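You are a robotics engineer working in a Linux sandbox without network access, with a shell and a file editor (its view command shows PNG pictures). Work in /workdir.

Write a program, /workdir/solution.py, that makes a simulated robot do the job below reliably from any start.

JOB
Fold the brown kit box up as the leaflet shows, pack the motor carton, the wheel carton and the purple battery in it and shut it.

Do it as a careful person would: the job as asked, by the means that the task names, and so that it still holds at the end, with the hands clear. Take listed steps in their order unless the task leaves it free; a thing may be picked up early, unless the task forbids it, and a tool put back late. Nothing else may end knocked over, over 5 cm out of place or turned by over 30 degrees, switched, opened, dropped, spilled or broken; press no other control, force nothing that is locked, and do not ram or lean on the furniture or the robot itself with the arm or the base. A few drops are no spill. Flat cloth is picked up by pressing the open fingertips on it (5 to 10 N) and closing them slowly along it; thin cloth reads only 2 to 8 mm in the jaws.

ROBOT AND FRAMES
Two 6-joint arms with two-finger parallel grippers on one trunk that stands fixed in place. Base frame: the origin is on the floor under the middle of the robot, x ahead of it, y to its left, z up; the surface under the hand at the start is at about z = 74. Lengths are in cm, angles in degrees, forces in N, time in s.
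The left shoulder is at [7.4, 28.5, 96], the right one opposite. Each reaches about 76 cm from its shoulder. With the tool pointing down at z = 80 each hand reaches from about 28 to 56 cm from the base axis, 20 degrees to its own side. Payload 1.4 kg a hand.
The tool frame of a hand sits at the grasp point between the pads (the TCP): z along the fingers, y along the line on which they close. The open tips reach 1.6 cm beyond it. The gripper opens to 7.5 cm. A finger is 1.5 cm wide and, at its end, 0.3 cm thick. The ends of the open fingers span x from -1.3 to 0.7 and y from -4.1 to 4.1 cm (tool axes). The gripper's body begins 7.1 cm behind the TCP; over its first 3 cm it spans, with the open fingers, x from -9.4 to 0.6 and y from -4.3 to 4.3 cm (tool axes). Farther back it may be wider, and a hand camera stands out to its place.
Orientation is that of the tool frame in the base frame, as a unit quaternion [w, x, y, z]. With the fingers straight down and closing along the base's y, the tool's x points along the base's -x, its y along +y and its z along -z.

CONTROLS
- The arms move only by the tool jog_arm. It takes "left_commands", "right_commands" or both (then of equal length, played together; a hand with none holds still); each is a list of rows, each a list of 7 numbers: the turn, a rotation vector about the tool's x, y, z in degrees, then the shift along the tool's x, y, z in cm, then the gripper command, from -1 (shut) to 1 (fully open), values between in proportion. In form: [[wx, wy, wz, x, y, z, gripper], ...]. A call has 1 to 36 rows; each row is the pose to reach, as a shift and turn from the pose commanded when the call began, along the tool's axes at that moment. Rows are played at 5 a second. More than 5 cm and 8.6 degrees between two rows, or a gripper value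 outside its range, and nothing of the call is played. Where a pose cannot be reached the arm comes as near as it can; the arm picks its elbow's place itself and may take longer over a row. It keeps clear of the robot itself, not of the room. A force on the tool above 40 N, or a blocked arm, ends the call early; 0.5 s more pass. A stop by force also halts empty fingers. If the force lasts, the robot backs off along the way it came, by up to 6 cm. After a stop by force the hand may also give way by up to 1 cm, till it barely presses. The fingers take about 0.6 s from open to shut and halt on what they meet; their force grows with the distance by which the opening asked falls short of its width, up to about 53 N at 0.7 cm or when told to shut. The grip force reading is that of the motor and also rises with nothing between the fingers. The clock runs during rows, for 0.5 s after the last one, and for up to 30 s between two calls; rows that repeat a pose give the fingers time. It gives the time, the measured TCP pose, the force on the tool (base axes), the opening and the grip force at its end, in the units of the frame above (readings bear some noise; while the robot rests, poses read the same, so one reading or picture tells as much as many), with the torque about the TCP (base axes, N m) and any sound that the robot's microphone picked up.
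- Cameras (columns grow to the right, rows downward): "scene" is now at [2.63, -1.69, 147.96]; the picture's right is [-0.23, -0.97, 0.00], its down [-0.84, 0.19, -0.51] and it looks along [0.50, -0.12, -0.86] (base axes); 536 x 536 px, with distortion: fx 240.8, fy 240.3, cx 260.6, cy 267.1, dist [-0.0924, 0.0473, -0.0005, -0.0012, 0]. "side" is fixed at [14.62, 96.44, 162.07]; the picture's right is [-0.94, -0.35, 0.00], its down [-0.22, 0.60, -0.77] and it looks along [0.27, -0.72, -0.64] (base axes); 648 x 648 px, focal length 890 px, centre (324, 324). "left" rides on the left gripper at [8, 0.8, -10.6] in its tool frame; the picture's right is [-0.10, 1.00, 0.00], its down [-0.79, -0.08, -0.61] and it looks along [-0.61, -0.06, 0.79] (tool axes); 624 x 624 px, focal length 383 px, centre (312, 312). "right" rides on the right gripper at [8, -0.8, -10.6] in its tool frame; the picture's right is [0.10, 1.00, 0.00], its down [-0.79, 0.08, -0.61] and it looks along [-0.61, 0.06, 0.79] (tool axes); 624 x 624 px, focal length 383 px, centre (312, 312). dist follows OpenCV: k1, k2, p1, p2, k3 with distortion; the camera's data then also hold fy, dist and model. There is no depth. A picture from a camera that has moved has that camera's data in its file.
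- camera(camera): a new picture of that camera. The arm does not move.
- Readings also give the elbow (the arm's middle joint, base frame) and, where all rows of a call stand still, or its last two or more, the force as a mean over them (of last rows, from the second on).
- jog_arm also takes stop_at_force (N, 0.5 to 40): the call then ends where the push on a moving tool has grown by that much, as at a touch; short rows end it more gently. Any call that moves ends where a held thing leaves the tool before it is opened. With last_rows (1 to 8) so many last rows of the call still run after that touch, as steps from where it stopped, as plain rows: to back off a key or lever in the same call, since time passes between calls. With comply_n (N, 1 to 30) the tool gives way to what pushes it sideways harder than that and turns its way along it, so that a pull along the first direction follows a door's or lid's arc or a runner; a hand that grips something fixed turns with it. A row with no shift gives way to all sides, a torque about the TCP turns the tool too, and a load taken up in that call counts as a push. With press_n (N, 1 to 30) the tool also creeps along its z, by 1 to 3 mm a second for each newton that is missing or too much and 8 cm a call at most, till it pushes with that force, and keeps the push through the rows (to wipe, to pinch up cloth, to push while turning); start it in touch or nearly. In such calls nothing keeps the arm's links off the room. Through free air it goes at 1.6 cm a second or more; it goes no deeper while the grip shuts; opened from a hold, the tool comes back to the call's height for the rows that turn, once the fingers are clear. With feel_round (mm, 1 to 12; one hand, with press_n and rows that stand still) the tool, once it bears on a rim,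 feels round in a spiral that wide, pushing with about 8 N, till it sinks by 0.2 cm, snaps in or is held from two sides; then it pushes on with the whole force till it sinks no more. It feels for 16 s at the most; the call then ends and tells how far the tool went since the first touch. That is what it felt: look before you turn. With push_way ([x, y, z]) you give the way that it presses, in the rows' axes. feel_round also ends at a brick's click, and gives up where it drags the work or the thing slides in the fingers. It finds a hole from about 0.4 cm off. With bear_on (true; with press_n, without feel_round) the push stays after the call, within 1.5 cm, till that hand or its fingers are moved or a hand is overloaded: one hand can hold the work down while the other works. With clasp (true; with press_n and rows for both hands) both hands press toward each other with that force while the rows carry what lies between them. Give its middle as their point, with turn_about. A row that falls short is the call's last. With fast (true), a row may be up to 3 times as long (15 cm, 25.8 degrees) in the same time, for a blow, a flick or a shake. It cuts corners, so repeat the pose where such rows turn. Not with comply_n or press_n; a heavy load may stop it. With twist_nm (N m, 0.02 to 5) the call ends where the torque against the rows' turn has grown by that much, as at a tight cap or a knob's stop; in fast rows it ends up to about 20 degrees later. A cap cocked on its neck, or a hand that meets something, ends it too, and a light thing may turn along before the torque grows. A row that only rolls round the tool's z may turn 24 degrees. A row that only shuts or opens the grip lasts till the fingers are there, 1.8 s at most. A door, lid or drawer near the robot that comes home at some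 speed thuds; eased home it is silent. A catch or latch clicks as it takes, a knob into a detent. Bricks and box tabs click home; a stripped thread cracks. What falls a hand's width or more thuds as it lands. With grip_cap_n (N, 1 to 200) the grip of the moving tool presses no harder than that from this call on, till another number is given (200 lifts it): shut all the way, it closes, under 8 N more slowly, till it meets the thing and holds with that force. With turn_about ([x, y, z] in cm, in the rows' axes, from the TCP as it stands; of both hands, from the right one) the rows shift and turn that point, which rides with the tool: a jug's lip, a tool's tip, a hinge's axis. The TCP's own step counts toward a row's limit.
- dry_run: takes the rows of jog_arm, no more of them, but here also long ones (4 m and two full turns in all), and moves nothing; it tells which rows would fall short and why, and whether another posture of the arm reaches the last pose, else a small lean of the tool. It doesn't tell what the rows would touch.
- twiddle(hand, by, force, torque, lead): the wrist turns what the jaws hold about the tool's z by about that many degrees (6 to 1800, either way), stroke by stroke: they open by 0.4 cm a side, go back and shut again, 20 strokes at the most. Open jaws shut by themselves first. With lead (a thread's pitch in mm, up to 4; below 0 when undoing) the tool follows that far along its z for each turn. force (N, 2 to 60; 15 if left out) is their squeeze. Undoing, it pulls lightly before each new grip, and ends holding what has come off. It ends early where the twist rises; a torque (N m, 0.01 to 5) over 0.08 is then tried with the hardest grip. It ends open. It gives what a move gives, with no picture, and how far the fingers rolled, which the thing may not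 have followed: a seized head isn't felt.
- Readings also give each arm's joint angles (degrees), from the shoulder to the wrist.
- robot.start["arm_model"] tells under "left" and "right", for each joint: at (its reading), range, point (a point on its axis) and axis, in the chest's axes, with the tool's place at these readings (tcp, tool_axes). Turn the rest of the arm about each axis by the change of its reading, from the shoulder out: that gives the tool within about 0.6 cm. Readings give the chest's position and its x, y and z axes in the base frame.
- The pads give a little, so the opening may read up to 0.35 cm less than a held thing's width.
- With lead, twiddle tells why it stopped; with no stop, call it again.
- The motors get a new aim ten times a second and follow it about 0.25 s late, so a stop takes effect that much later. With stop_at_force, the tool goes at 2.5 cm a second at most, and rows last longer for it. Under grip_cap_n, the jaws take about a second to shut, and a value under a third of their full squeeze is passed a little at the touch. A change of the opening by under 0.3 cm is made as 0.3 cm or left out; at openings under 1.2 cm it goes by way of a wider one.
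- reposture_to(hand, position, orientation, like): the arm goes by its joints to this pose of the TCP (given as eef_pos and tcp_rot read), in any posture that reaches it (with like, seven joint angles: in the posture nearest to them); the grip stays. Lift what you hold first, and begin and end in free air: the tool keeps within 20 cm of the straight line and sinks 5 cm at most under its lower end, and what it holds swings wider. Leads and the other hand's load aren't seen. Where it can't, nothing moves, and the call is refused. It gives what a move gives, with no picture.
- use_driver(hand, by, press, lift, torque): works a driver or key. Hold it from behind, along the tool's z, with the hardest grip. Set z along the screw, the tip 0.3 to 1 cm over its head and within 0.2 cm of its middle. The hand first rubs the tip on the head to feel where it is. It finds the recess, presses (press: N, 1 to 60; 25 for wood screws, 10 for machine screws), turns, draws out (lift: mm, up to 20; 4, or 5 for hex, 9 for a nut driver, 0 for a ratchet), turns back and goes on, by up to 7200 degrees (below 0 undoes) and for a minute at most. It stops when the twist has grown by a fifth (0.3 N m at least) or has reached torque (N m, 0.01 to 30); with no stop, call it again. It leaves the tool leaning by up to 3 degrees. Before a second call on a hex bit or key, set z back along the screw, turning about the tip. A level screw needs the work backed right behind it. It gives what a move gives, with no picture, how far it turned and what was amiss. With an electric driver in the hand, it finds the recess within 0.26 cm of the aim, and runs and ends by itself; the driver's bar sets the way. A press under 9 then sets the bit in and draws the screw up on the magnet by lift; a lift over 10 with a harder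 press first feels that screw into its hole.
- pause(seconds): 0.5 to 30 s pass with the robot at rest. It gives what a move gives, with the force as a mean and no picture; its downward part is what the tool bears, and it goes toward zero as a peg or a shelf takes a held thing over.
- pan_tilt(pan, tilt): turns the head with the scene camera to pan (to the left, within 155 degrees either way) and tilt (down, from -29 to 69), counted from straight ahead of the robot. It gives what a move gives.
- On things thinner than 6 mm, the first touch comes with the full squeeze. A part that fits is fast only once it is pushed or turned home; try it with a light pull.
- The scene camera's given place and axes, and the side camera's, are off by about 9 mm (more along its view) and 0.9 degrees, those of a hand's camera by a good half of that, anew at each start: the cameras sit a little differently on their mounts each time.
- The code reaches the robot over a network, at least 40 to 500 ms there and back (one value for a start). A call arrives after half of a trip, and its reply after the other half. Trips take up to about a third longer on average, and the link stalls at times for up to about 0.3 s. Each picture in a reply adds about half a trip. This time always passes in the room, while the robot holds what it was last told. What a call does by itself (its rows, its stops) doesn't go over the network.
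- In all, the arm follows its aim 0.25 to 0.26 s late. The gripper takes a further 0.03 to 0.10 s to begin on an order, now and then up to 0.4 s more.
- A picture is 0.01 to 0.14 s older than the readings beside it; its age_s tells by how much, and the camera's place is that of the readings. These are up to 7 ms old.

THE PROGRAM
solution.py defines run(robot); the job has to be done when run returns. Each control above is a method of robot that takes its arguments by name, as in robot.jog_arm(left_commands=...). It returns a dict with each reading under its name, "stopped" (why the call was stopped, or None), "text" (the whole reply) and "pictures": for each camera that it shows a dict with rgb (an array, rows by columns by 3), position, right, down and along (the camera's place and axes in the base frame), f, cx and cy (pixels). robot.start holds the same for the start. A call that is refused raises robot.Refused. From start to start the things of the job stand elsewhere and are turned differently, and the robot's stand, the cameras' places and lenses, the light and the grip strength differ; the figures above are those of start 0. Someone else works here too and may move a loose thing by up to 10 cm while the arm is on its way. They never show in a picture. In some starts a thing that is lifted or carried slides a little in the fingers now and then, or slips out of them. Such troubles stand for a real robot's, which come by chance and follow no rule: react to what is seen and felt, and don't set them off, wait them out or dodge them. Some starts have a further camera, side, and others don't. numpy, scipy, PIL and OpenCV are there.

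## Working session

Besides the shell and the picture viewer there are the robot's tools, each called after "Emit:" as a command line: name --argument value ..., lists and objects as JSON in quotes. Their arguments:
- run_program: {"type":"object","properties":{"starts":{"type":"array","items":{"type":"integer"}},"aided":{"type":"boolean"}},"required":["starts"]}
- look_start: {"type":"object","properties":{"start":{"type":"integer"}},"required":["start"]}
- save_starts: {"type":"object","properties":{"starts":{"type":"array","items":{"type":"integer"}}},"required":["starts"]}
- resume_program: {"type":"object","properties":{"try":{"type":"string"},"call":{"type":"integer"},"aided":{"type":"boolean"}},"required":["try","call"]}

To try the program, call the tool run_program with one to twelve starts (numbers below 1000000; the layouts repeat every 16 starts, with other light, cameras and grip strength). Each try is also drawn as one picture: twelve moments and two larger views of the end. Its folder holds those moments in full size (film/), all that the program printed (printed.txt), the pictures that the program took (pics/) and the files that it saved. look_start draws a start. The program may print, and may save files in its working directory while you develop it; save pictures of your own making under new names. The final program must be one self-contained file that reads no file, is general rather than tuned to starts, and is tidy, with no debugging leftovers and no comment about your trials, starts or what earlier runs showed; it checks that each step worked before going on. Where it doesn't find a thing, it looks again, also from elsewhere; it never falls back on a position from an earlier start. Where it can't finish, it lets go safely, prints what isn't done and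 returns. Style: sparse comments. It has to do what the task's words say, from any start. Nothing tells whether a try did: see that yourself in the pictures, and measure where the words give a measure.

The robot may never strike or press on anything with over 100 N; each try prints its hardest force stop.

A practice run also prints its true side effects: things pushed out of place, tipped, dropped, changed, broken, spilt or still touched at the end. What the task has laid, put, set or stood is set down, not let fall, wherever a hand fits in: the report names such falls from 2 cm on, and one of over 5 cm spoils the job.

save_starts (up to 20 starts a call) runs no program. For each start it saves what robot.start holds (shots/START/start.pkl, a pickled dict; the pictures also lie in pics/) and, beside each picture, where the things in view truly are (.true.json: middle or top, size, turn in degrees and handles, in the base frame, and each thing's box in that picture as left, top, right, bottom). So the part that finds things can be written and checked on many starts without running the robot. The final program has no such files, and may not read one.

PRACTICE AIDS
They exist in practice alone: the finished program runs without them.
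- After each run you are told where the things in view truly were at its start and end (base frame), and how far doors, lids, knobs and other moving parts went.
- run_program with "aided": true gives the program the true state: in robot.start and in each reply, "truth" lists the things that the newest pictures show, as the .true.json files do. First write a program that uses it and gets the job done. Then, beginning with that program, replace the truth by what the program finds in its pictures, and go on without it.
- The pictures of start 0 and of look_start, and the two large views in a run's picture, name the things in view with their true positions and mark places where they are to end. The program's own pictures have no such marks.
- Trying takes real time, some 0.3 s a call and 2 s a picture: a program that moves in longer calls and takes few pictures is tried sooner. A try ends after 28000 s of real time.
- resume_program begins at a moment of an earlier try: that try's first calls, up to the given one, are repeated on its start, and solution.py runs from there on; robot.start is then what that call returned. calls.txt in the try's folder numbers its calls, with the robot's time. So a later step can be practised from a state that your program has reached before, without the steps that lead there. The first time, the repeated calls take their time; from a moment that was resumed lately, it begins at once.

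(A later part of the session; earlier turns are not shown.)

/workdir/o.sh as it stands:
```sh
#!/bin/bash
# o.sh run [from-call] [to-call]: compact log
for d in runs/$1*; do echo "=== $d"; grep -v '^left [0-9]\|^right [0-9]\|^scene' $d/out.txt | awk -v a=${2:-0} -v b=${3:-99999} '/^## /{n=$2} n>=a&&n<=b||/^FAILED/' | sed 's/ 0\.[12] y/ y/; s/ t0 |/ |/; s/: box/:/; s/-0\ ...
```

```bash
cd /workdir && ./o.sh 128_start5 | grep -v 'landed\|again\|taken' 
```

```text
=== runs/128_start5
[5 16s] dragged: 3.7 0.7 y9 |  | l -4.1,24.5,0.5 e 0.1,-0.3,0.2 F 0,0,-10 g 0/42 | r -4.6,-5.3,1.8 e 1.6,-0.1,1.5 F -1,3,-14 g 0/42
[10 34s] dragged: 2.3 1.0 y6 |  | l -4.4,23.9,0.6 e -0.3,-0.2,0.3 F 1,-0,-9 g 0/43 | r -2.5,-5.5,1.9 e 2.2,0.4,1.6 F -1,2,-13 g 0/44
edge 30.75 end -50.5 foot [200.  200.  200.  200.  200.   72.   72.5  73.5 200.  200. ] [array([ 3.5, -0.1, -0.3, -2.5,  2.3, -0.4]), array([-2.7,  2. , -1.3,  6. ,  1.8,  0.1])]
gauge [ 0.14 -1.65 -3.47]
## 40 start far side
[43 133s] ear: 0 0 y0 | RBE 16 | l 13.1,10.2,3.4 e -0.1,0,-0.6 F -0,0,0 g 5.0/0
[45 141s] start: 0 0 y0 | RS 16 RBE 18 | l 12.8,10.4,4.5 e 0,0,0.2 F -0,-0,-1 g 5.0/0
[54 151s] look q 1.33 at [41.9 11.   2.7] moved [ 0.1 -0.3  0.2] RS 16 RBE 15
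## 54 drag [39.5 12.   0. ]
[56 164s] dragged: 0.5 0 y1 |  | l -4.3,23.9,0.3 e -0.1,-0.3,0 F -0,0,-7 g 0/30 | r -4.3,-6.1,0.3 e 0.2,-0.3,0 F -0,1,-9 g 0/43
[65 176s] look q 1.34 at [40.1 11.8  0.9] moved [ 0.6 -0.2  0.9] RS 15 RBE 16
## 65 raise side right
[68 192s] sweep: -0.1 0.2 y-0 | RS 88 RBE 17 | l 9.9,2.5,4.1 e 1.0,0,0.5 F -1,-0,-0 g 2.4/0
[78 204s] look q 1.33 at [40.  11.9  0.9] moved [-0.2  0.1  0. ] RS 52 RBE 16
## 78 bend side right
[84 219s] pinched: -1.1 0.1 y1 | RS 86 RBE 17 | l 8.3,2.5,1.5 e -0.9,0,-1.0 F 0,0,1 g 0.2/56
[85 224s] over 150: -2.1 0.4 y-0 | RS 145 RFE -14 RBE -14 | l 6.4,2.8,0.8 e -0.8,0.3,-0.5 F 4,-0,-5 g 0.3/56
[86 255s] held: -2.1 0.4 y-0 | RS 148 RFE -28 RBE -28 | l 6.4,2.8,0.7 e -0.8,0.3,-0.6 F 3,0,-6 g 0.2/56
[96 269s] look q 1.38 at [39.7 11.9  1.6] moved [-0.3 -0.   0.7] RS 87 RFE -14 RBE -8
## 96 tow [44.5 12.   0. ]
[102 284s] pinched: -0.5 0 y-0 | RS 88 RFE -13 RBE -8 | l 8.9,2.2,2.3 e -0.3,-0.3,-0.2 F 0,1,-1 g 0.2/56
[112 296s] look q 1.38 at [44.4 11.8  0.1] moved [-0.1 -0.2  0.1] RS 87 RFE -13 RBE -8
## 112 start near side
[118 311s] pinched: -0.2 0.2 y-1 | RS 90 RFE -13 RBE -4 | l 9.1,7.8,2.4 e 0,-0.1,-0.1 F -0,0,-2 g 0.2/56
[121 322s] tilted: -6.3 0.2 8.7 y1 t68 | BW 16 LID 4 LS 67 RS 45 RBE -4 | l -3.9,8.3,19.0 e -0.1,0.4,-0.5 F -1,-0,2 g 0.2/56 | r -11.6,-2.6,0.3 e -0.7,0.4,0 F 1,-1,-17 g 0/43
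[124 329s] down: -0.3 0 y-1 | LS 29 RS 90 RBE -4 | l 9.1,7.8,2.4 e 0,-0.1,0 F -0,0,1 g 0.2/56 | r -13.1,-6.1,5.0 e -0.2,-0.1,-0.3 F 0,0,-0 g 0/43
[133 339s] look q 1.38 at [44.3 11.5  0.2] moved [-0.1 -0.3  0.1] LS 30 RS 86 RFE -13
## 133 raise side left
[136 354s] sweep: -0.1 0.3 y0 | LS 92 RS 86 RFE -13 RBE -4 | r -9.2,-2.3,3.3 e -0.3,0.2,-0.3 F -0,-1,3 g 2.4/0
[146 366s] look q 1.42 at [44.4 11.5  0.4] moved [ 0.1 -0.   0.2] LS 59 RS 86 RFE -13
## 146 bend side left
[152 381s] pinched: 0.3 0.6 y0 | LS 87 RS 86 RFE -13 | r -9.0,-2.5,2.1 e 0.2,0,-0.3 F -0,-0,-2 g 0.2/56
[153 387s] over 154: 1.5 1.0 y-18 | LS 144 LFE -14 LBE -14 RS 86 RFE -13 RBE -4 | r -6.3,0.3,1.0 e 1.2,0.7,-0.2 F -0,-3,0 g 0.3/56
[154 417s] held: 1.2 0.8 y-17 | LS 148 LFE -28 LBE -28 RS 86 RFE -13 RBE -4 | r -6.5,0,0.9 e 1.0,0.4,-0.3 F -0,-1,-1 g 0.2/56
[164 432s] look q 1.42 at [44.5 11.7  0.2] moved [ 0.1  0.2 -0.2] LS 87 LFE -13 LBE -13 RS 85 RFE -13
## 164 fold front ear left
[170 447s] pinched: -0.4 0.4 y0 | LS 82 LFE -14 LBE -14 RS 86 RBE -4 | l -9.7,5.4,2.2 e -0.2,-0.1,-0.2 F -1,1,0 g 0.2/51
[173 456s] ear: -0.2 0.7 y1 | LS 82 LFE 168 LBE -14 RS 86 RFE -13 | r -8.4,-4.5,1.9 e -0.8,-0.1,-0.3 F -1,1,-2 g 0/43
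[184 471s] look q 1.50 at [45.  11.6  0.4] moved [ 0.5 -0.1  0.2] LS 89 LFE 89 LBE -14 RS 85 RFE -13
## 184 fold front ear right
[190 487s] pinched: -0.4 0.3 y0 | LS 89 LFE 89 LBE -14 RS 82 RFE -13 RBE -4 | l 9.2,5.4,2.1 e -0.2,-0.1,-0.3 F -0,0,-1 g 0.2/56
[193 497s] ear: -0.7 0.3 y-1 | LS 89 LFE 89 RS 82 RFE 172 RBE -4 | r 8.1,-4.7,1.5 e 0.4,-0.4,-0.7 F 1,1,-1 g 0/43
[204 512s] look q 1.47 at [43.8 11.6  0.6] moved [-1.2  0.   0.2] LS 89 LFE 89 LBE -13 RS 86 RFE 90
## 204 start front
[210 527s] pinched: -0.2 0.3 y-0 | LS 89 LFE 89 LBE -14 RS 90 RFE 90 RBE -4 | l 9.3,5.2,2.5 e 0.1,-0.3,0 F -0,1,-1 g 0.2/57
[213 536s] tilted: -0.3 -1.3 5.5 y1 t36 | FW 33 WT 3 LS 89 LFE 88 RS 92 RFE 90 RBE -4 | l 8.9,1.6,10.5 e -0.3,0.6,-0.1 F 0,-1,3 g 0.2/56 | r 1.4,-11.7,-0.1 e -0.6,0.3,-0.4 F 0,-0,-15 g 0/43
[216 544s] down: -0.5 0.3 y1 | FW 14 LS 88 LFE 88 RS 89 RFE 90 RBE -4 | l 8.9,5.6,2.5 e -0.2,0.1,0 F 0,-0,-3 g 0.2/56 | r 1.8,-17.0,8.2 e -0.1,0,-0.1 F 0,-0,1 g 0/43
[225 554s] look q 1.46 at [43.4 11.7  1.4] moved [-0.4  0.1  0.7] FW 15 LS 88 LFE 88 LBE -13 RS 86 RFE 89
## 225 roll front
[230 578s] low: -0.1 0.2 y0 | FW 90 WT 98 IW 48 LS 90 LFE 90 LBE -14 RS 90 RFE 91 RBE -4 | r 0.8,-7.0,2.1 e 0.8,0.4,1.6 F -0,1,-10 g 2.7/2
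[231 581s] shut: -0.1 0.2 y0 | FW 89 WT 96 IW 63 LS 90 LFE 90 LBE -14 RS 90 RFE 90 RBE -4 | r 0.9,-7.4,1.8 e 0.9,0.9,1.3 F -0,-0,-4 g 1.9/56
[232 583s] seat: -0.1 0.2 y0 | FW 89 WT 95 IW 64 LS 90 LFE 90 LBE -14 RS 90 RFE 90 RBE -4 | r 1.1,-7.2,1.9 e 1.1,1.1,1.4 F 0,0,-18 g 1.9/9
[233 586s] shut: -0.1 0.2 y0 | FW 89 WT 91 IW 71 LS 90 LFE 90 LBE -14 RS 90 RFE 90 RBE -4 | r 0.9,-7.5,1.8 e 0.9,0.8,1.3 F -0,0,-5 g 1.8/50
[234 589s] seat: -0.1 0.2 y0 | FW 89 WT 90 IW 72 LS 90 LFE 90 LBE -14 RS 90 RFE 90 RBE -4 | r 1.0,-7.2,1.8 e 1.0,1.1,1.3 F -0,-0,-18 g 1.9/8
[235 591s] shut: -0.1 0.2 y0 | FW 89 WT 85 IW 79 LS 90 LFE 90 LBE -14 RS 90 RFE 90 RBE -4 | r 0.9,-7.6,1.8 e 0.9,0.7,1.3 F -1,0,-5 g 1.6/54
[236 594s] seat: -0.1 0.2 y0 | FW 89 WT 84 IW 80 LS 90 LFE 90 LBE -14 RS 90 RFE 90 RBE -4 | r 1.0,-7.3,1.8 e 1.0,1.0,1.3 F -0,0,-19 g 1.7/10
[246 611s] look q 1.53 at [43.4 11.7  1.6] moved [-0.   0.   0.2] FW 49 WT 91(TRUE 56) IW 18(TRUE 50) LS 89 LFE 84 LBE -13 RS 86 RFE 87
## 246 roll front
[250 632s] low: 0.1 0.1 y-0 | FW 86 WT 33 IW 93 LS 89 LFE 89 LBE -14 RS 92 RFE 101 RBE -4 | r -0.1,-7.1,3.9 e -0.1,0.3,3.4 F 1,2,-16 g 3.1/15
[251 634s] shut: 0.1 0.1 y-0 | FW 91 WT 3 IW 126 LS 89 LFE 95 LBE -14 RS 92 RFE 99 RBE -4 | r 0,-7.4,3.8 e 0,0.9,3.3 F 1,1,-10 g 2.3/49
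[252 637s] seat: 0.1 0.1 y-0 | FW 91 WT 32 IW 104 LS 89 LFE 95 LBE -14 RS 92 RFE 99 RBE -4 | r 0,-7.2,3.5 e 0,1.1,3.0 F 1,-0,-21 g 2.4/7
   !! 253 stopped in row 2 (right hand): the held thing left the tool
[254 640s] shut: 0 0 y-1 | FW 90 WT 67 IW 113 LS 89 LFE 90 LBE -14 RS 90 RFE 90 RBE -4 | r -0.2,-8.4,0.2 e -0.2,-0.1,-0.3 F 1,0,1 g 0.8/56
[255 643s] seat: 0 0 y-1 | FW 90 WT 68 IW 112 LS 89 LFE 90 LBE -14 RS 90 RFE 90 RBE -4 | r 0,-8.1,0.1 e 0,0.2,-0.4 F 1,-0,-13 g 0.9/10
[257 649s] shut: 0.1 0 y-1 | FW 90 WT 62 IW 118 LS 89 LFE 90 LBE -14 RS 89 RFE 90 RBE -4 | r 0,-8.4,2.7 e 0,-0.1,-0.5 F 0,0,1 g 0.8/39
[258 651s] seat: 0.1 0 y-1 | FW 90 WT 62 IW 118 LS 89 LFE 90 LBE -14 RS 89 RFE 90 RBE -4 | r -0.1,-8.2,2.3 e -0.1,0.1,1.8 F 1,0,-17 g 0.8/40
[271 672s] look q 1.66 at [43.5 11.5  1.4] moved [ 0.2 -0.2 -0.2] FW 49 WT 82(TRUE 32) IW 23(TRUE 68) LS 89 LFE 93 LBE -13 RS 86 RFE 87
## 271 roll front
[275 692s] low: 0 0.2 y-1 | FW 86 WT 6 IW 116 LS 89 LFE 89 LBE -14 RS 92 RFE 102 RBE -4 | r -0.1,-7.0,3.9 e -0.1,0.4,3.4 F 1,2,-17 g 3.2/21
[276 694s] shut: 0 0.2 y0 | FW 90 WT -8 IW 131 LS 89 LFE 90 LBE -14 RS 92 RFE 102 RBE -4 | r 0.1,-7.1,3.7 e 0.1,1.2,3.2 F 1,0,-11 g 2.6/56
[277 697s] seat: 0 0.2 y0 | FW 90 WT 14 IW 113 LS 89 LFE 90 LBE -14 RS 92 RFE 101 RBE -4 | r 0.2,-6.9,3.6 e 0.2,1.4,3.1 F 1,0,-23 g 2.8/8
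[278 700s] shut: 0.1 0.2 y0 | FW 91 WT 12 IW 128 LS 89 LFE 92 LBE -14 RS 92 RFE 96 RBE -4 | r 0.1,-7.4,3.4 e 0.1,0.9,2.9 F 1,1,-10 g 1.9/50
   !! 279 stopped in row 8 (right hand): the force on the tool passed its limit at 40 N (the readings are from after the stop)
roll front: stopped in row 8 (right hand): the force on the tool passed its limit at 40 N (the readings are from after the stop)
[290 716s] look q 1.68 at [43.   5.1  1. ] moved [-0.5 -6.4 -0.4] FW 47 WT 74(TRUE 23) IW 30(TRUE 75) LS 89 LFE 88 LBE -12 RS 87 RFE 96(TRUE 89)
[297 727s] look q 1.62 at [43.  5.  1.] moved [-0.  -0.1 -0. ] FW 48 WT 72(TRUE 23) IW 32(TRUE 75) LS 89 LFE 87 LBE -12 RS 86 RFE 88
## 297 tow [44.5 12.   0. ]
[303 745s] pinched: 0 0.2 y-0 | FW 52 WT 23 IW 75 LS 89 LFE 89 LBE -14 RS 88 RFE 89 RBE -4 | l 9.1,2.2,2.6 e -0.1,-0.3,0.1 F -0,1,-1 g 0.2/56
[313 756s] look q 1.65 at [44.6 12.5  0.4] moved [0.1 0.5 0.4] FW 48 WT 68(TRUE 23) IW 36(TRUE 75) LS 88 LFE 86 LBE -13 RS 86 RFE 88
## 313 roll front
[317 776s] low: 0 0.2 y-1 | FW 83 IW 120 LS 89 LFE 89 LBE -14 RS 92 RFE 102 RBE -4 | r -0.1,-7.1,4.0 e -0.1,0.3,3.5 F 1,3,-20 g 3.3/28
[318 778s] shut: 0 0.2 y-1 | FW 87 WT -7 IW 126 LS 89 LFE 89 LBE -14 RS 92 RFE 102 RBE -4 | r 0,-7.1,3.8 e 0,1.2,3.3 F 1,1,-13 g 2.9/56
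[319 781s] seat: 0 0.2 y-1 | FW 86 WT 11 IW 111 LS 89 LFE 89 LBE -14 RS 92 RFE 102 RBE -4 | r 0,-6.9,3.7 e 0,1.4,3.2 F 1,1,-26 g 3.0/9
[320 783s] shut: 0 0.2 y-1 | FW 91 WT -10 IW 132 LS 89 LFE 96 LBE -14 RS 92 RFE 102 RBE -4 | r 0.1,-7.0,3.7 e 0.1,1.3,3.2 F 1,1,-13 g 2.5/48
[321 786s] seat: 0 0.2 y-1 | FW 90 WT 12 IW 115 LS 89 LFE 90 LBE -14 RS 92 RFE 101 RBE -4 | r 0.2,-6.8,3.6 e 0.2,1.5,3.1 F 1,2,-27 g 2.7/8
[322 789s] shut: 0 0.2 y-1 | FW 91 WT 10 IW 129 LS 89 LFE 93 LBE -14 RS 92 RFE 96 RBE -4 | r 0.1,-7.4,3.4 e 0.1,0.9,2.9 F 1,1,-11 g 1.9/47
   !! 323 stopped in row 10 (right hand): the held thing left the tool
[324 794s] seat: 0 0.2 y-1 | FW 90 WT 55 IW 121 LS 89 LFE 90 LBE -14 RS 91 RFE 90 RBE -4 | r -0.2,-7.7,0.2 e -0.2,0.6,-0.3 F 0,-0,-15 g 1.2/5
[337 815s] look q 1.61 at [44.6 12.3  0.5] moved [ 0.  -0.2  0.1] FW 48 WT 61(TRUE 18) IW 40(TRUE 77) LS 89 LFE 86 LBE -13 RS 86 RFE 87
## 337 roll front
[341 836s] low: 0.1 0.3 y0 | FW 86 IW 122 LS 89 LFE 89 LBE -14 RS 92 RFE 101 RBE -4 | r -0.2,-6.9,3.7 e -0.2,0.5,3.2 F 1,2,-17 g 3.2/24
[342 838s] shut: 0.1 0.3 y0 | FW 89 WT -11 IW 133 LS 89 LFE 90 LBE -14 RS 92 RFE 101 RBE -4 | r -0.1,-7.2,3.8 e -0.1,1.1,3.3 F 1,1,-10 g 2.7/56
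[343 840s] seat: 0.1 0.2 y0 | FW 88 WT 11 IW 116 LS 89 LFE 90 LBE -14 RS 92 RFE 100 RBE -4 | r 0,-7.0,3.8 e 0,1.3,3.3 F 1,1,-22 g 2.8/8
[344 843s] shut: 0.1 0.2 y0 | FW 91 IW 128 LS 89 LFE 95 LBE -14 RS 92 RFE 99 RBE -4 | r -0.1,-7.4,3.6 e -0.1,0.9,3.1 F 1,0,-8 g 2.4/46
[345 846s] seat: 0.1 0.2 y0 | FW 91 WT 18 IW 116 LS 89 LFE 95 LBE -14 RS 92 RFE 98 RBE -4 | r 0,-7.1,3.5 e 0,1.2,3.0 F 1,1,-21 g 2.4/9
[346 848s] shut: 0.1 0.2 y0 | FW 91 WT 47 IW 127 LS 89 LFE 90 LBE -14 RS 92 RFE 90 RBE -4 | r 0,-8.2,3.1 e 0,0.1,2.6 F 1,1,-7 g 0.9/42
[347 851s] seat: 0.1 0.2 y0 | FW 90 WT 57 IW 121 LS 90 LFE 90 LBE -14 RS 92 RFE 90 RBE -4 | r 0,-8.0,1.8 e 0,0.3,1.3 F 0,-0,-14 g 1.1/7
[358 870s] look q 1.63 at [44.6 12.2  0.4] moved [ 0.1 -0.1 -0.1] FW 48 WT 56(TRUE 18) IW 47(TRUE 78) LS 89 LFE 87 LBE -13 RS 86 RFE 88
FAILED could not roll front ['exp:2091', 'proceed:1900']
[358 870s] at failure: 0 0.1 y-1 | FW 52 WT 18 IW 78 LS 89 LFE 89 LBE -14 RS 87 RFE 89 RBE -4 | l -6.9,19.1,20.0 e 0.1,-0.1,0 F 0,0,-1 g 7.5/0 | r -7.1,-14.8,20.0 e 0.1,0.1,0 F 0,0,-2 g 7.5/
```

```bash
cd /workdir && grep -h 'low:\|shut:\|seat:\|click' runs/12[1-8]*/out.txt | cut -c1-175 | sed 's/LS.*|/|/' | head -90
```

```text
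[265 623s] low: box -0.2 -0.0 0.1 y0 t0 | FW 90 WT 98 IW 58 | r 0.6,-7.1,0.7 e 0.6,0.3,0.2 F -1,0,-6 g 2.7/3
[266 625s] shut: box -0.2 0.1 0.1 y0 t0 | FW 90 WT 70 IW 111 | r 0.6,-8.0,0.9 e 0.6,0.3,0.4 F -1,0,-3 g 0.8/58
   !! 267 heard: click, click
[267 628s] seat: box -0.2 -0.0 0.1 y0 t0 | FW 90 WT 82 IW 99 | r 0.6,-8.0,0.4 e 0.6,0.3,-0.1 F -1,-0,-13 g 0.9/5
[308 629s] low: box 0.2 -0.0 0.1 y-1 t0 | FW 90 WT 98 IW 60 BW 4 | r 0.2,-7.4,0.7 e 0.2,0.0,0.2 F -0,0,-4 g 2.7/5
[309 631s] shut: box 0.2 -0.0 0.1 y-1 t0 | FW 90 WT 70 IW 110 BW 4 | r 0.3,-8.4,0.5 e 0.3,-0.1,0.0 F 0,0,1 g 0.8/46
   !! 310 heard: click, click
[310 634s] seat: box 0.2 -0.0 0.1 y-1 t0 | FW 90 WT 81 IW 100 BW 4 | r 0.5,-8.3,0.6 e 0.5,0.0,0.1 F -1,-1,-8 g 0.9/6
[199 486s] low: box 0.0 0.1 0.1 y-1 t0 | FW 90 WT 98 IW 58 | r 0.3,-7.2,1.0 e 0.3,0.2,0.5 F -0,-0,-5 g 2.7/1
[200 488s] shut: box 0.0 0.1 0.1 y-1 t0 | FW 90 WT 70 IW 110 | r 0.5,-8.2,0.9 e 0.5,0.1,0.4 F -0,0,-2 g 0.9/42
   !! 201 heard: click, click
[201 491s] seat: box 0.0 0.1 0.1 y-1 t0 | FW 90 WT 81 IW 100 | r 0.6,-8.1,0.7 e 0.6,0.2,0.2 F -1,-0,-14 g 0.9/10
[214 545s] low: box -0.1 0.0 0.1 y-1 t0 | FW 89 WT 98 IW 56 BW 4 | r 0.5,-7.2,1.4 e 0.5,0.2,0.9 F -0,1,-7 g 2.7/2
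[215 547s] shut: box -0.1 0.0 0.1 y0 t0 | FW 89 WT 90 IW 73 BW 4 | r 0.7,-7.6,1.2 e 0.7,0.7,0.7 F -0,-0,-3 g 2.0/49
[216 550s] seat: box -0.1 0.0 0.1 y0 t0 | FW 89 WT 88 IW 75 BW 4 | r 0.8,-7.6,1.6 e 0.8,0.7,1.1 F -0,1,-18 g 2.1/9
[217 553s] shut: box -0.1 0.0 0.1 y0 t0 | FW 89 WT 77 IW 92 BW 4 | r 0.6,-7.8,1.1 e 0.6,0.5,0.6 F 0,1,-6 g 1.6/40
[218 555s] seat: box -0.1 0.0 0.1 y-1 t0 | FW 89 WT 76 IW 94 BW 4 | r 0.7,-7.8,1.4 e 0.7,0.5,0.9 F -0,1,-18 g 1.6/10
[219 558s] shut: box -0.1 -0.1 0.1 y-1 t0 | FW 90 WT 70 IW 108 BW 4 | r 0.6,-8.1,0.9 e 0.6,0.2,0.4 F 0,1,-6 g 1.1/52
[220 560s] seat: box 0.0 -0.1 0.1 y-1 t0 | FW 90 WT 70 IW 108 BW 4 | r 0.7,-8.1,1.1 e 0.7,0.2,0.6 F -0,1,-17 g 1.2/11
[234 592s] shut: box -0.1 0.0 0.7 y-0 t4 | WT 70 IW 108 BW 4 LBE -18 | r -0.3,-8.4,2.8 e -0.3,-0.1,-0.4 F 0,-0,2 g 0.9/59
[235 595s] seat: box 0.1 -0.0 0.4 y-1 t2 | WT 70 IW 109 BW 4 LBE -18 | r 0.2,-8.1,0.7 e 0.2,0.2,0.2 F 0,0,-17 g 1.1/9
   !! 237 heard: click, click
[237 601s] shut: box -0.0 -0.0 0.8 y-1 t4 | IW 100 BW 5 LBE -18 | r 0.0,-8.5,3.3 e 0.0,-0.2,0.1 F 0,1,-1 g 0.9/38
[238 603s] seat: box -0.0 -0.0 0.7 y-1 t4 | IW 100 BW 5 LBE -18 | r 0.1,-8.5,3.7 e 0.1,-0.2,3.2 F 1,3,-23 g 0.9/38
[230 578s] low: box -0.1 0.2 0.1 y0 t0 | FW 90 WT 98 IW 48 | r 0.8,-7.0,2.1 e 0.8,0.4,1.6 F -0,1,-10 g 2.7/2
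[231 581s] shut: box -0.1 0.2 0.1 y0 t0 | FW 89 WT 96 IW 63 | r 0.9,-7.4,1.8 e 0.9,0.9,1.3 F -0,-0,-4 g 1.9/56
[232 583s] seat: box -0.1 0.2 0.1 y0 t0 | FW 89 WT 95 IW 64 | r 1.1,-7.2,1.9 e 1.1,1.1,1.4 F 0,0,-18 g 1.9/9
[233 586s] shut: box -0.1 0.2 0.1 y0 t0 | FW 89 WT 91 IW 71 | r 0.9,-7.5,1.8 e 0.9,0.8,1.3 F -0,0,-5 g 1.8/50
[234 589s] seat: box -0.1 0.2 0.1 y0 t0 | FW 89 WT 90 IW 72 | r 1.0,-7.2,1.8 e 1.0,1.1,1.3 F -0,-0,-18 g 1.9/8
[235 591s] shut: box -0.1 0.2 0.1 y0 t0 | FW 89 WT 85 IW 79 | r 0.9,-7.6,1.8 e 0.9,0.7,1.3 F -1,0,-5 g 1.6/54
[236 594s] seat: box -0.1 0.2 0.1 y0 t0 | FW 89 WT 84 IW 80 | r 1.0,-7.3,1.8 e 1.0,1.0,1.3 F -0,0,-19 g 1.7/10
[250 632s] low: box 0.1 0.1 0.1 y-0 t0 | FW 86 WT 33 IW 93 | r -0.1,-7.1,3.9 e -0.1,0.3,3.4 F 1,2,-16 g 3.1/15
[251 634s] shut: box 0.1 0.1 0.1 y-0 t0 | FW 91 WT 3 IW 126 | r 0.0,-7.4,3.8 e 0.0,0.9,3.3 F 1,1,-10 g 2.3/49
[252 637s] seat: box 0.1 0.1 0.1 y-0 t0 | FW 91 WT 32 IW 104 | r 0.0,-7.2,3.5 e 0.0,1.1,3.0 F 1,-0,-21 g 2.4/7
[254 640s] shut: box 0.0 0.0 0.1 y-1 t0 | FW 90 WT 67 IW 113 | r -0.2,-8.4,0.2 e -0.2,-0.1,-0.3 F 1,0,1 g 0.8/56
[255 643s] seat: box 0.0 0.0 0.1 y-1 t0 | FW 90 WT 68 IW 112 | r -0.0,-8.1,0.1 e -0.0,0.2,-0.4 F 1,-0,-13 g 0.9/10
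[257 649s] shut: box 0.1 0.0 0.2 y-1 t0 | FW 90 WT 62 IW 118 | r 0.0,-8.4,2.7 e 0.0,-0.1,-0.5 F 0,0,1 g 0.8/39
[258 651s] seat: box 0.1 0.0 0.1 y-1 t0 | FW 90 WT 62 IW 118 | r -0.1,-8.2,2.3 e -0.1,0.1,1.8 F 1,0,-17 g 0.8/40
[275 692s] low: box 0.0 0.2 0.1 y-1 t0 | FW 86 WT 6 IW 116 | r -0.1,-7.0,3.9 e -0.1,0.4,3.4 F 1,2,-17 g 3.2/21
[276 694s] shut: box 0.0 0.2 0.1 y0 t0 | FW 90 WT -8 IW 131 | r 0.1,-7.1,3.7 e 0.1,1.2,3.2 F 1,0,-11 g 2.6/56
[277 697s] seat: box 0.0 0.2 0.1 y0 t0 | FW 90 WT 14 IW 113 | r 0.2,-6.9,3.6 e 0.2,1.4,3.1 F 1,0,-23 g 2.8/8
[278 700s] shut: box 0.1 0.2 0.1 y0 t0 | FW 91 WT 12 IW 128 | r 0.1,-7.4,3.4 e 0.1,0.9,2.9 F 1,1,-10 g 1.9/50
[317 776s] low: box -0.0 0.2 0.1 y-1 t0 | FW 83 IW 120 | r -0.1,-7.1,4.0 e -0.1,0.3,3.5 F 1,3,-20 g 3.3/28
[318 778s] shut: box -0.0 0.2 0.1 y-1 t0 | FW 87 WT -7 IW 126 | r -0.0,-7.1,3.8 e -0.0,1.2,3.3 F 1,1,-13 g 2.9/56
[319 781s] seat: box -0.0 0.2 0.1 y-1 t0 | FW 86 WT 11 IW 111 | r 0.0,-6.9,3.7 e 0.0,1.4,3.2 F 1,1,-26 g 3.0/9
[320 783s] shut: box -0.0 0.2 0.1 y-1 t0 | FW 91 WT -10 IW 132 | r 0.1,-7.0,3.7 e 0.1,1.3,3.2 F 1,1,-13 g 2.5/48
[321 786s] seat: box -0.0 0.2 0.1 y-1 t0 | FW 90 WT 12 IW 115 | r 0.2,-6.8,3.6 e 0.2,1.5,3.1 F 1,2,-27 g 2.7/8
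[322 789s] shut: box -0.0 0.2 0.1 y-1 t0 | FW 91 WT 10 IW 129 | r 0.1,-7.4,3.4 e 0.1,0.9,2.9 F 1,1,-11 g 1.9/47
[324 794s] seat: box -0.0 0.2 0.1 y-1 t0 | FW 90 WT 55 IW 121 | r -0.2,-7.7,0.2 e -0.2,0.6,-0.3 F 0,-0,-15 g 1.2/5
[341 836s] low: box 0.1 0.3 0.1 y0 t0 | FW 86 IW 122 | r -0.2,-6.9,3.7 e -0.2,0.5,3.2 F 1,2,-17 g 3.2/24
[342 838s] shut: box 0.1 0.3 0.1 y0 t0 | FW 89 WT -11 IW 133 | r -0.1,-7.2,3.8 e -0.1,1.1,3.3 F 1,1,-10 g 2.7/56
[343 840s] seat: box 0.1 0.2 0.1 y0 t0 | FW 88 WT 11 IW 116 | r -0.0,-7.0,3.8 e -0.0,1.3,3.3 F 1,1,-22 g 2.8/8
[344 843s] shut: box 0.1 0.2 0.1 y0 t0 | FW 91 IW 128 | r -0.1,-7.4,3.6 e -0.1,0.9,3.1 F 1,0,-8 g 2.4/46
[345 846s] seat: box 0.1 0.2 0.1 y0 t0 | FW 91 WT 18 IW 116 | r -0.0,-7.1,3.5 e -0.0,1.2,3.0 F 1,1,-21 g 2.4/9
[346 848s] shut: box 0.1 0.2 0.1 y0 t0 | FW 91 WT 47 IW 127 | r 0.0,-8.2,3.1 e 0.0,0.1,2.6 F 1,1,-7 g 0.9/42
[347 851s] seat: box 0.1 0.2 0.1 y0 t0 | FW 90 WT 57 IW 121 | r -0.0,-8.0,1.8 e -0.0,0.3,1.3 F 0,-0,-14 g 1.1/7
[250 569s] low: box -0.3 -0.1 0.1 y-1 t0 | FW 90 WT 98 IW 58 BW 3 | r 0.7,-7.2,0.7 e 0.7,0.2,0.2 F -1,-0,-5 g 2.8/2
[251 571s] shut: box -0.3 -0.1 0.1 y-1 t0 | FW 90 WT 70 IW 110 BW 3 | r 0.7,-8.1,0.8 e 0.7,0.2,0.3 F -1,-0,-1 g 0.9/36
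[252 574s] seat: box -0.3 -0.1 0.1 y-1 t0 | FW 90 WT 70 IW 110 BW 3 | r 0.8,-8.1,0.9 e 0.8,0.2,0.4 F -1,0,-15 g 0.9/36
[254 579s] shut: box -0.2 -0.2 0.2 y-1 t0 | FW 90 WT 69 IW 111 BW 3 | r 0.3,-8.4,3.0 e 0.3,-0.1,-0.2 F -1,0,-0 g 0.9/41
[255 582s] seat: box -0.2 -0.2 0.1 y-1 t0 | FW 90 WT 69 IW 111 BW 3 | r 0.4,-8.2,2.9 e 0.4,0.1,2.4 F 0,1,-21 g 0.9/40
[257 587s] shut: box -0.1 -0.3 0.2 y-1 t0 | FW 90 WT 70 IW 110 BW 3 | r 0.4,-8.4,3.0 e 0.4,-0.1,-0.2 F -0,1,-1 g 0.8/54
   !! 258 heard: click, click
[258 590s] seat: box -0.1 -0.4 0.1 y-1 t0 | FW 90 WT 87 IW 94 BW 3 | r 0.4,-8.4,0.3 e 0.4,-0.1,-0.2 F -1,-0,-14 g 1.0/6
```

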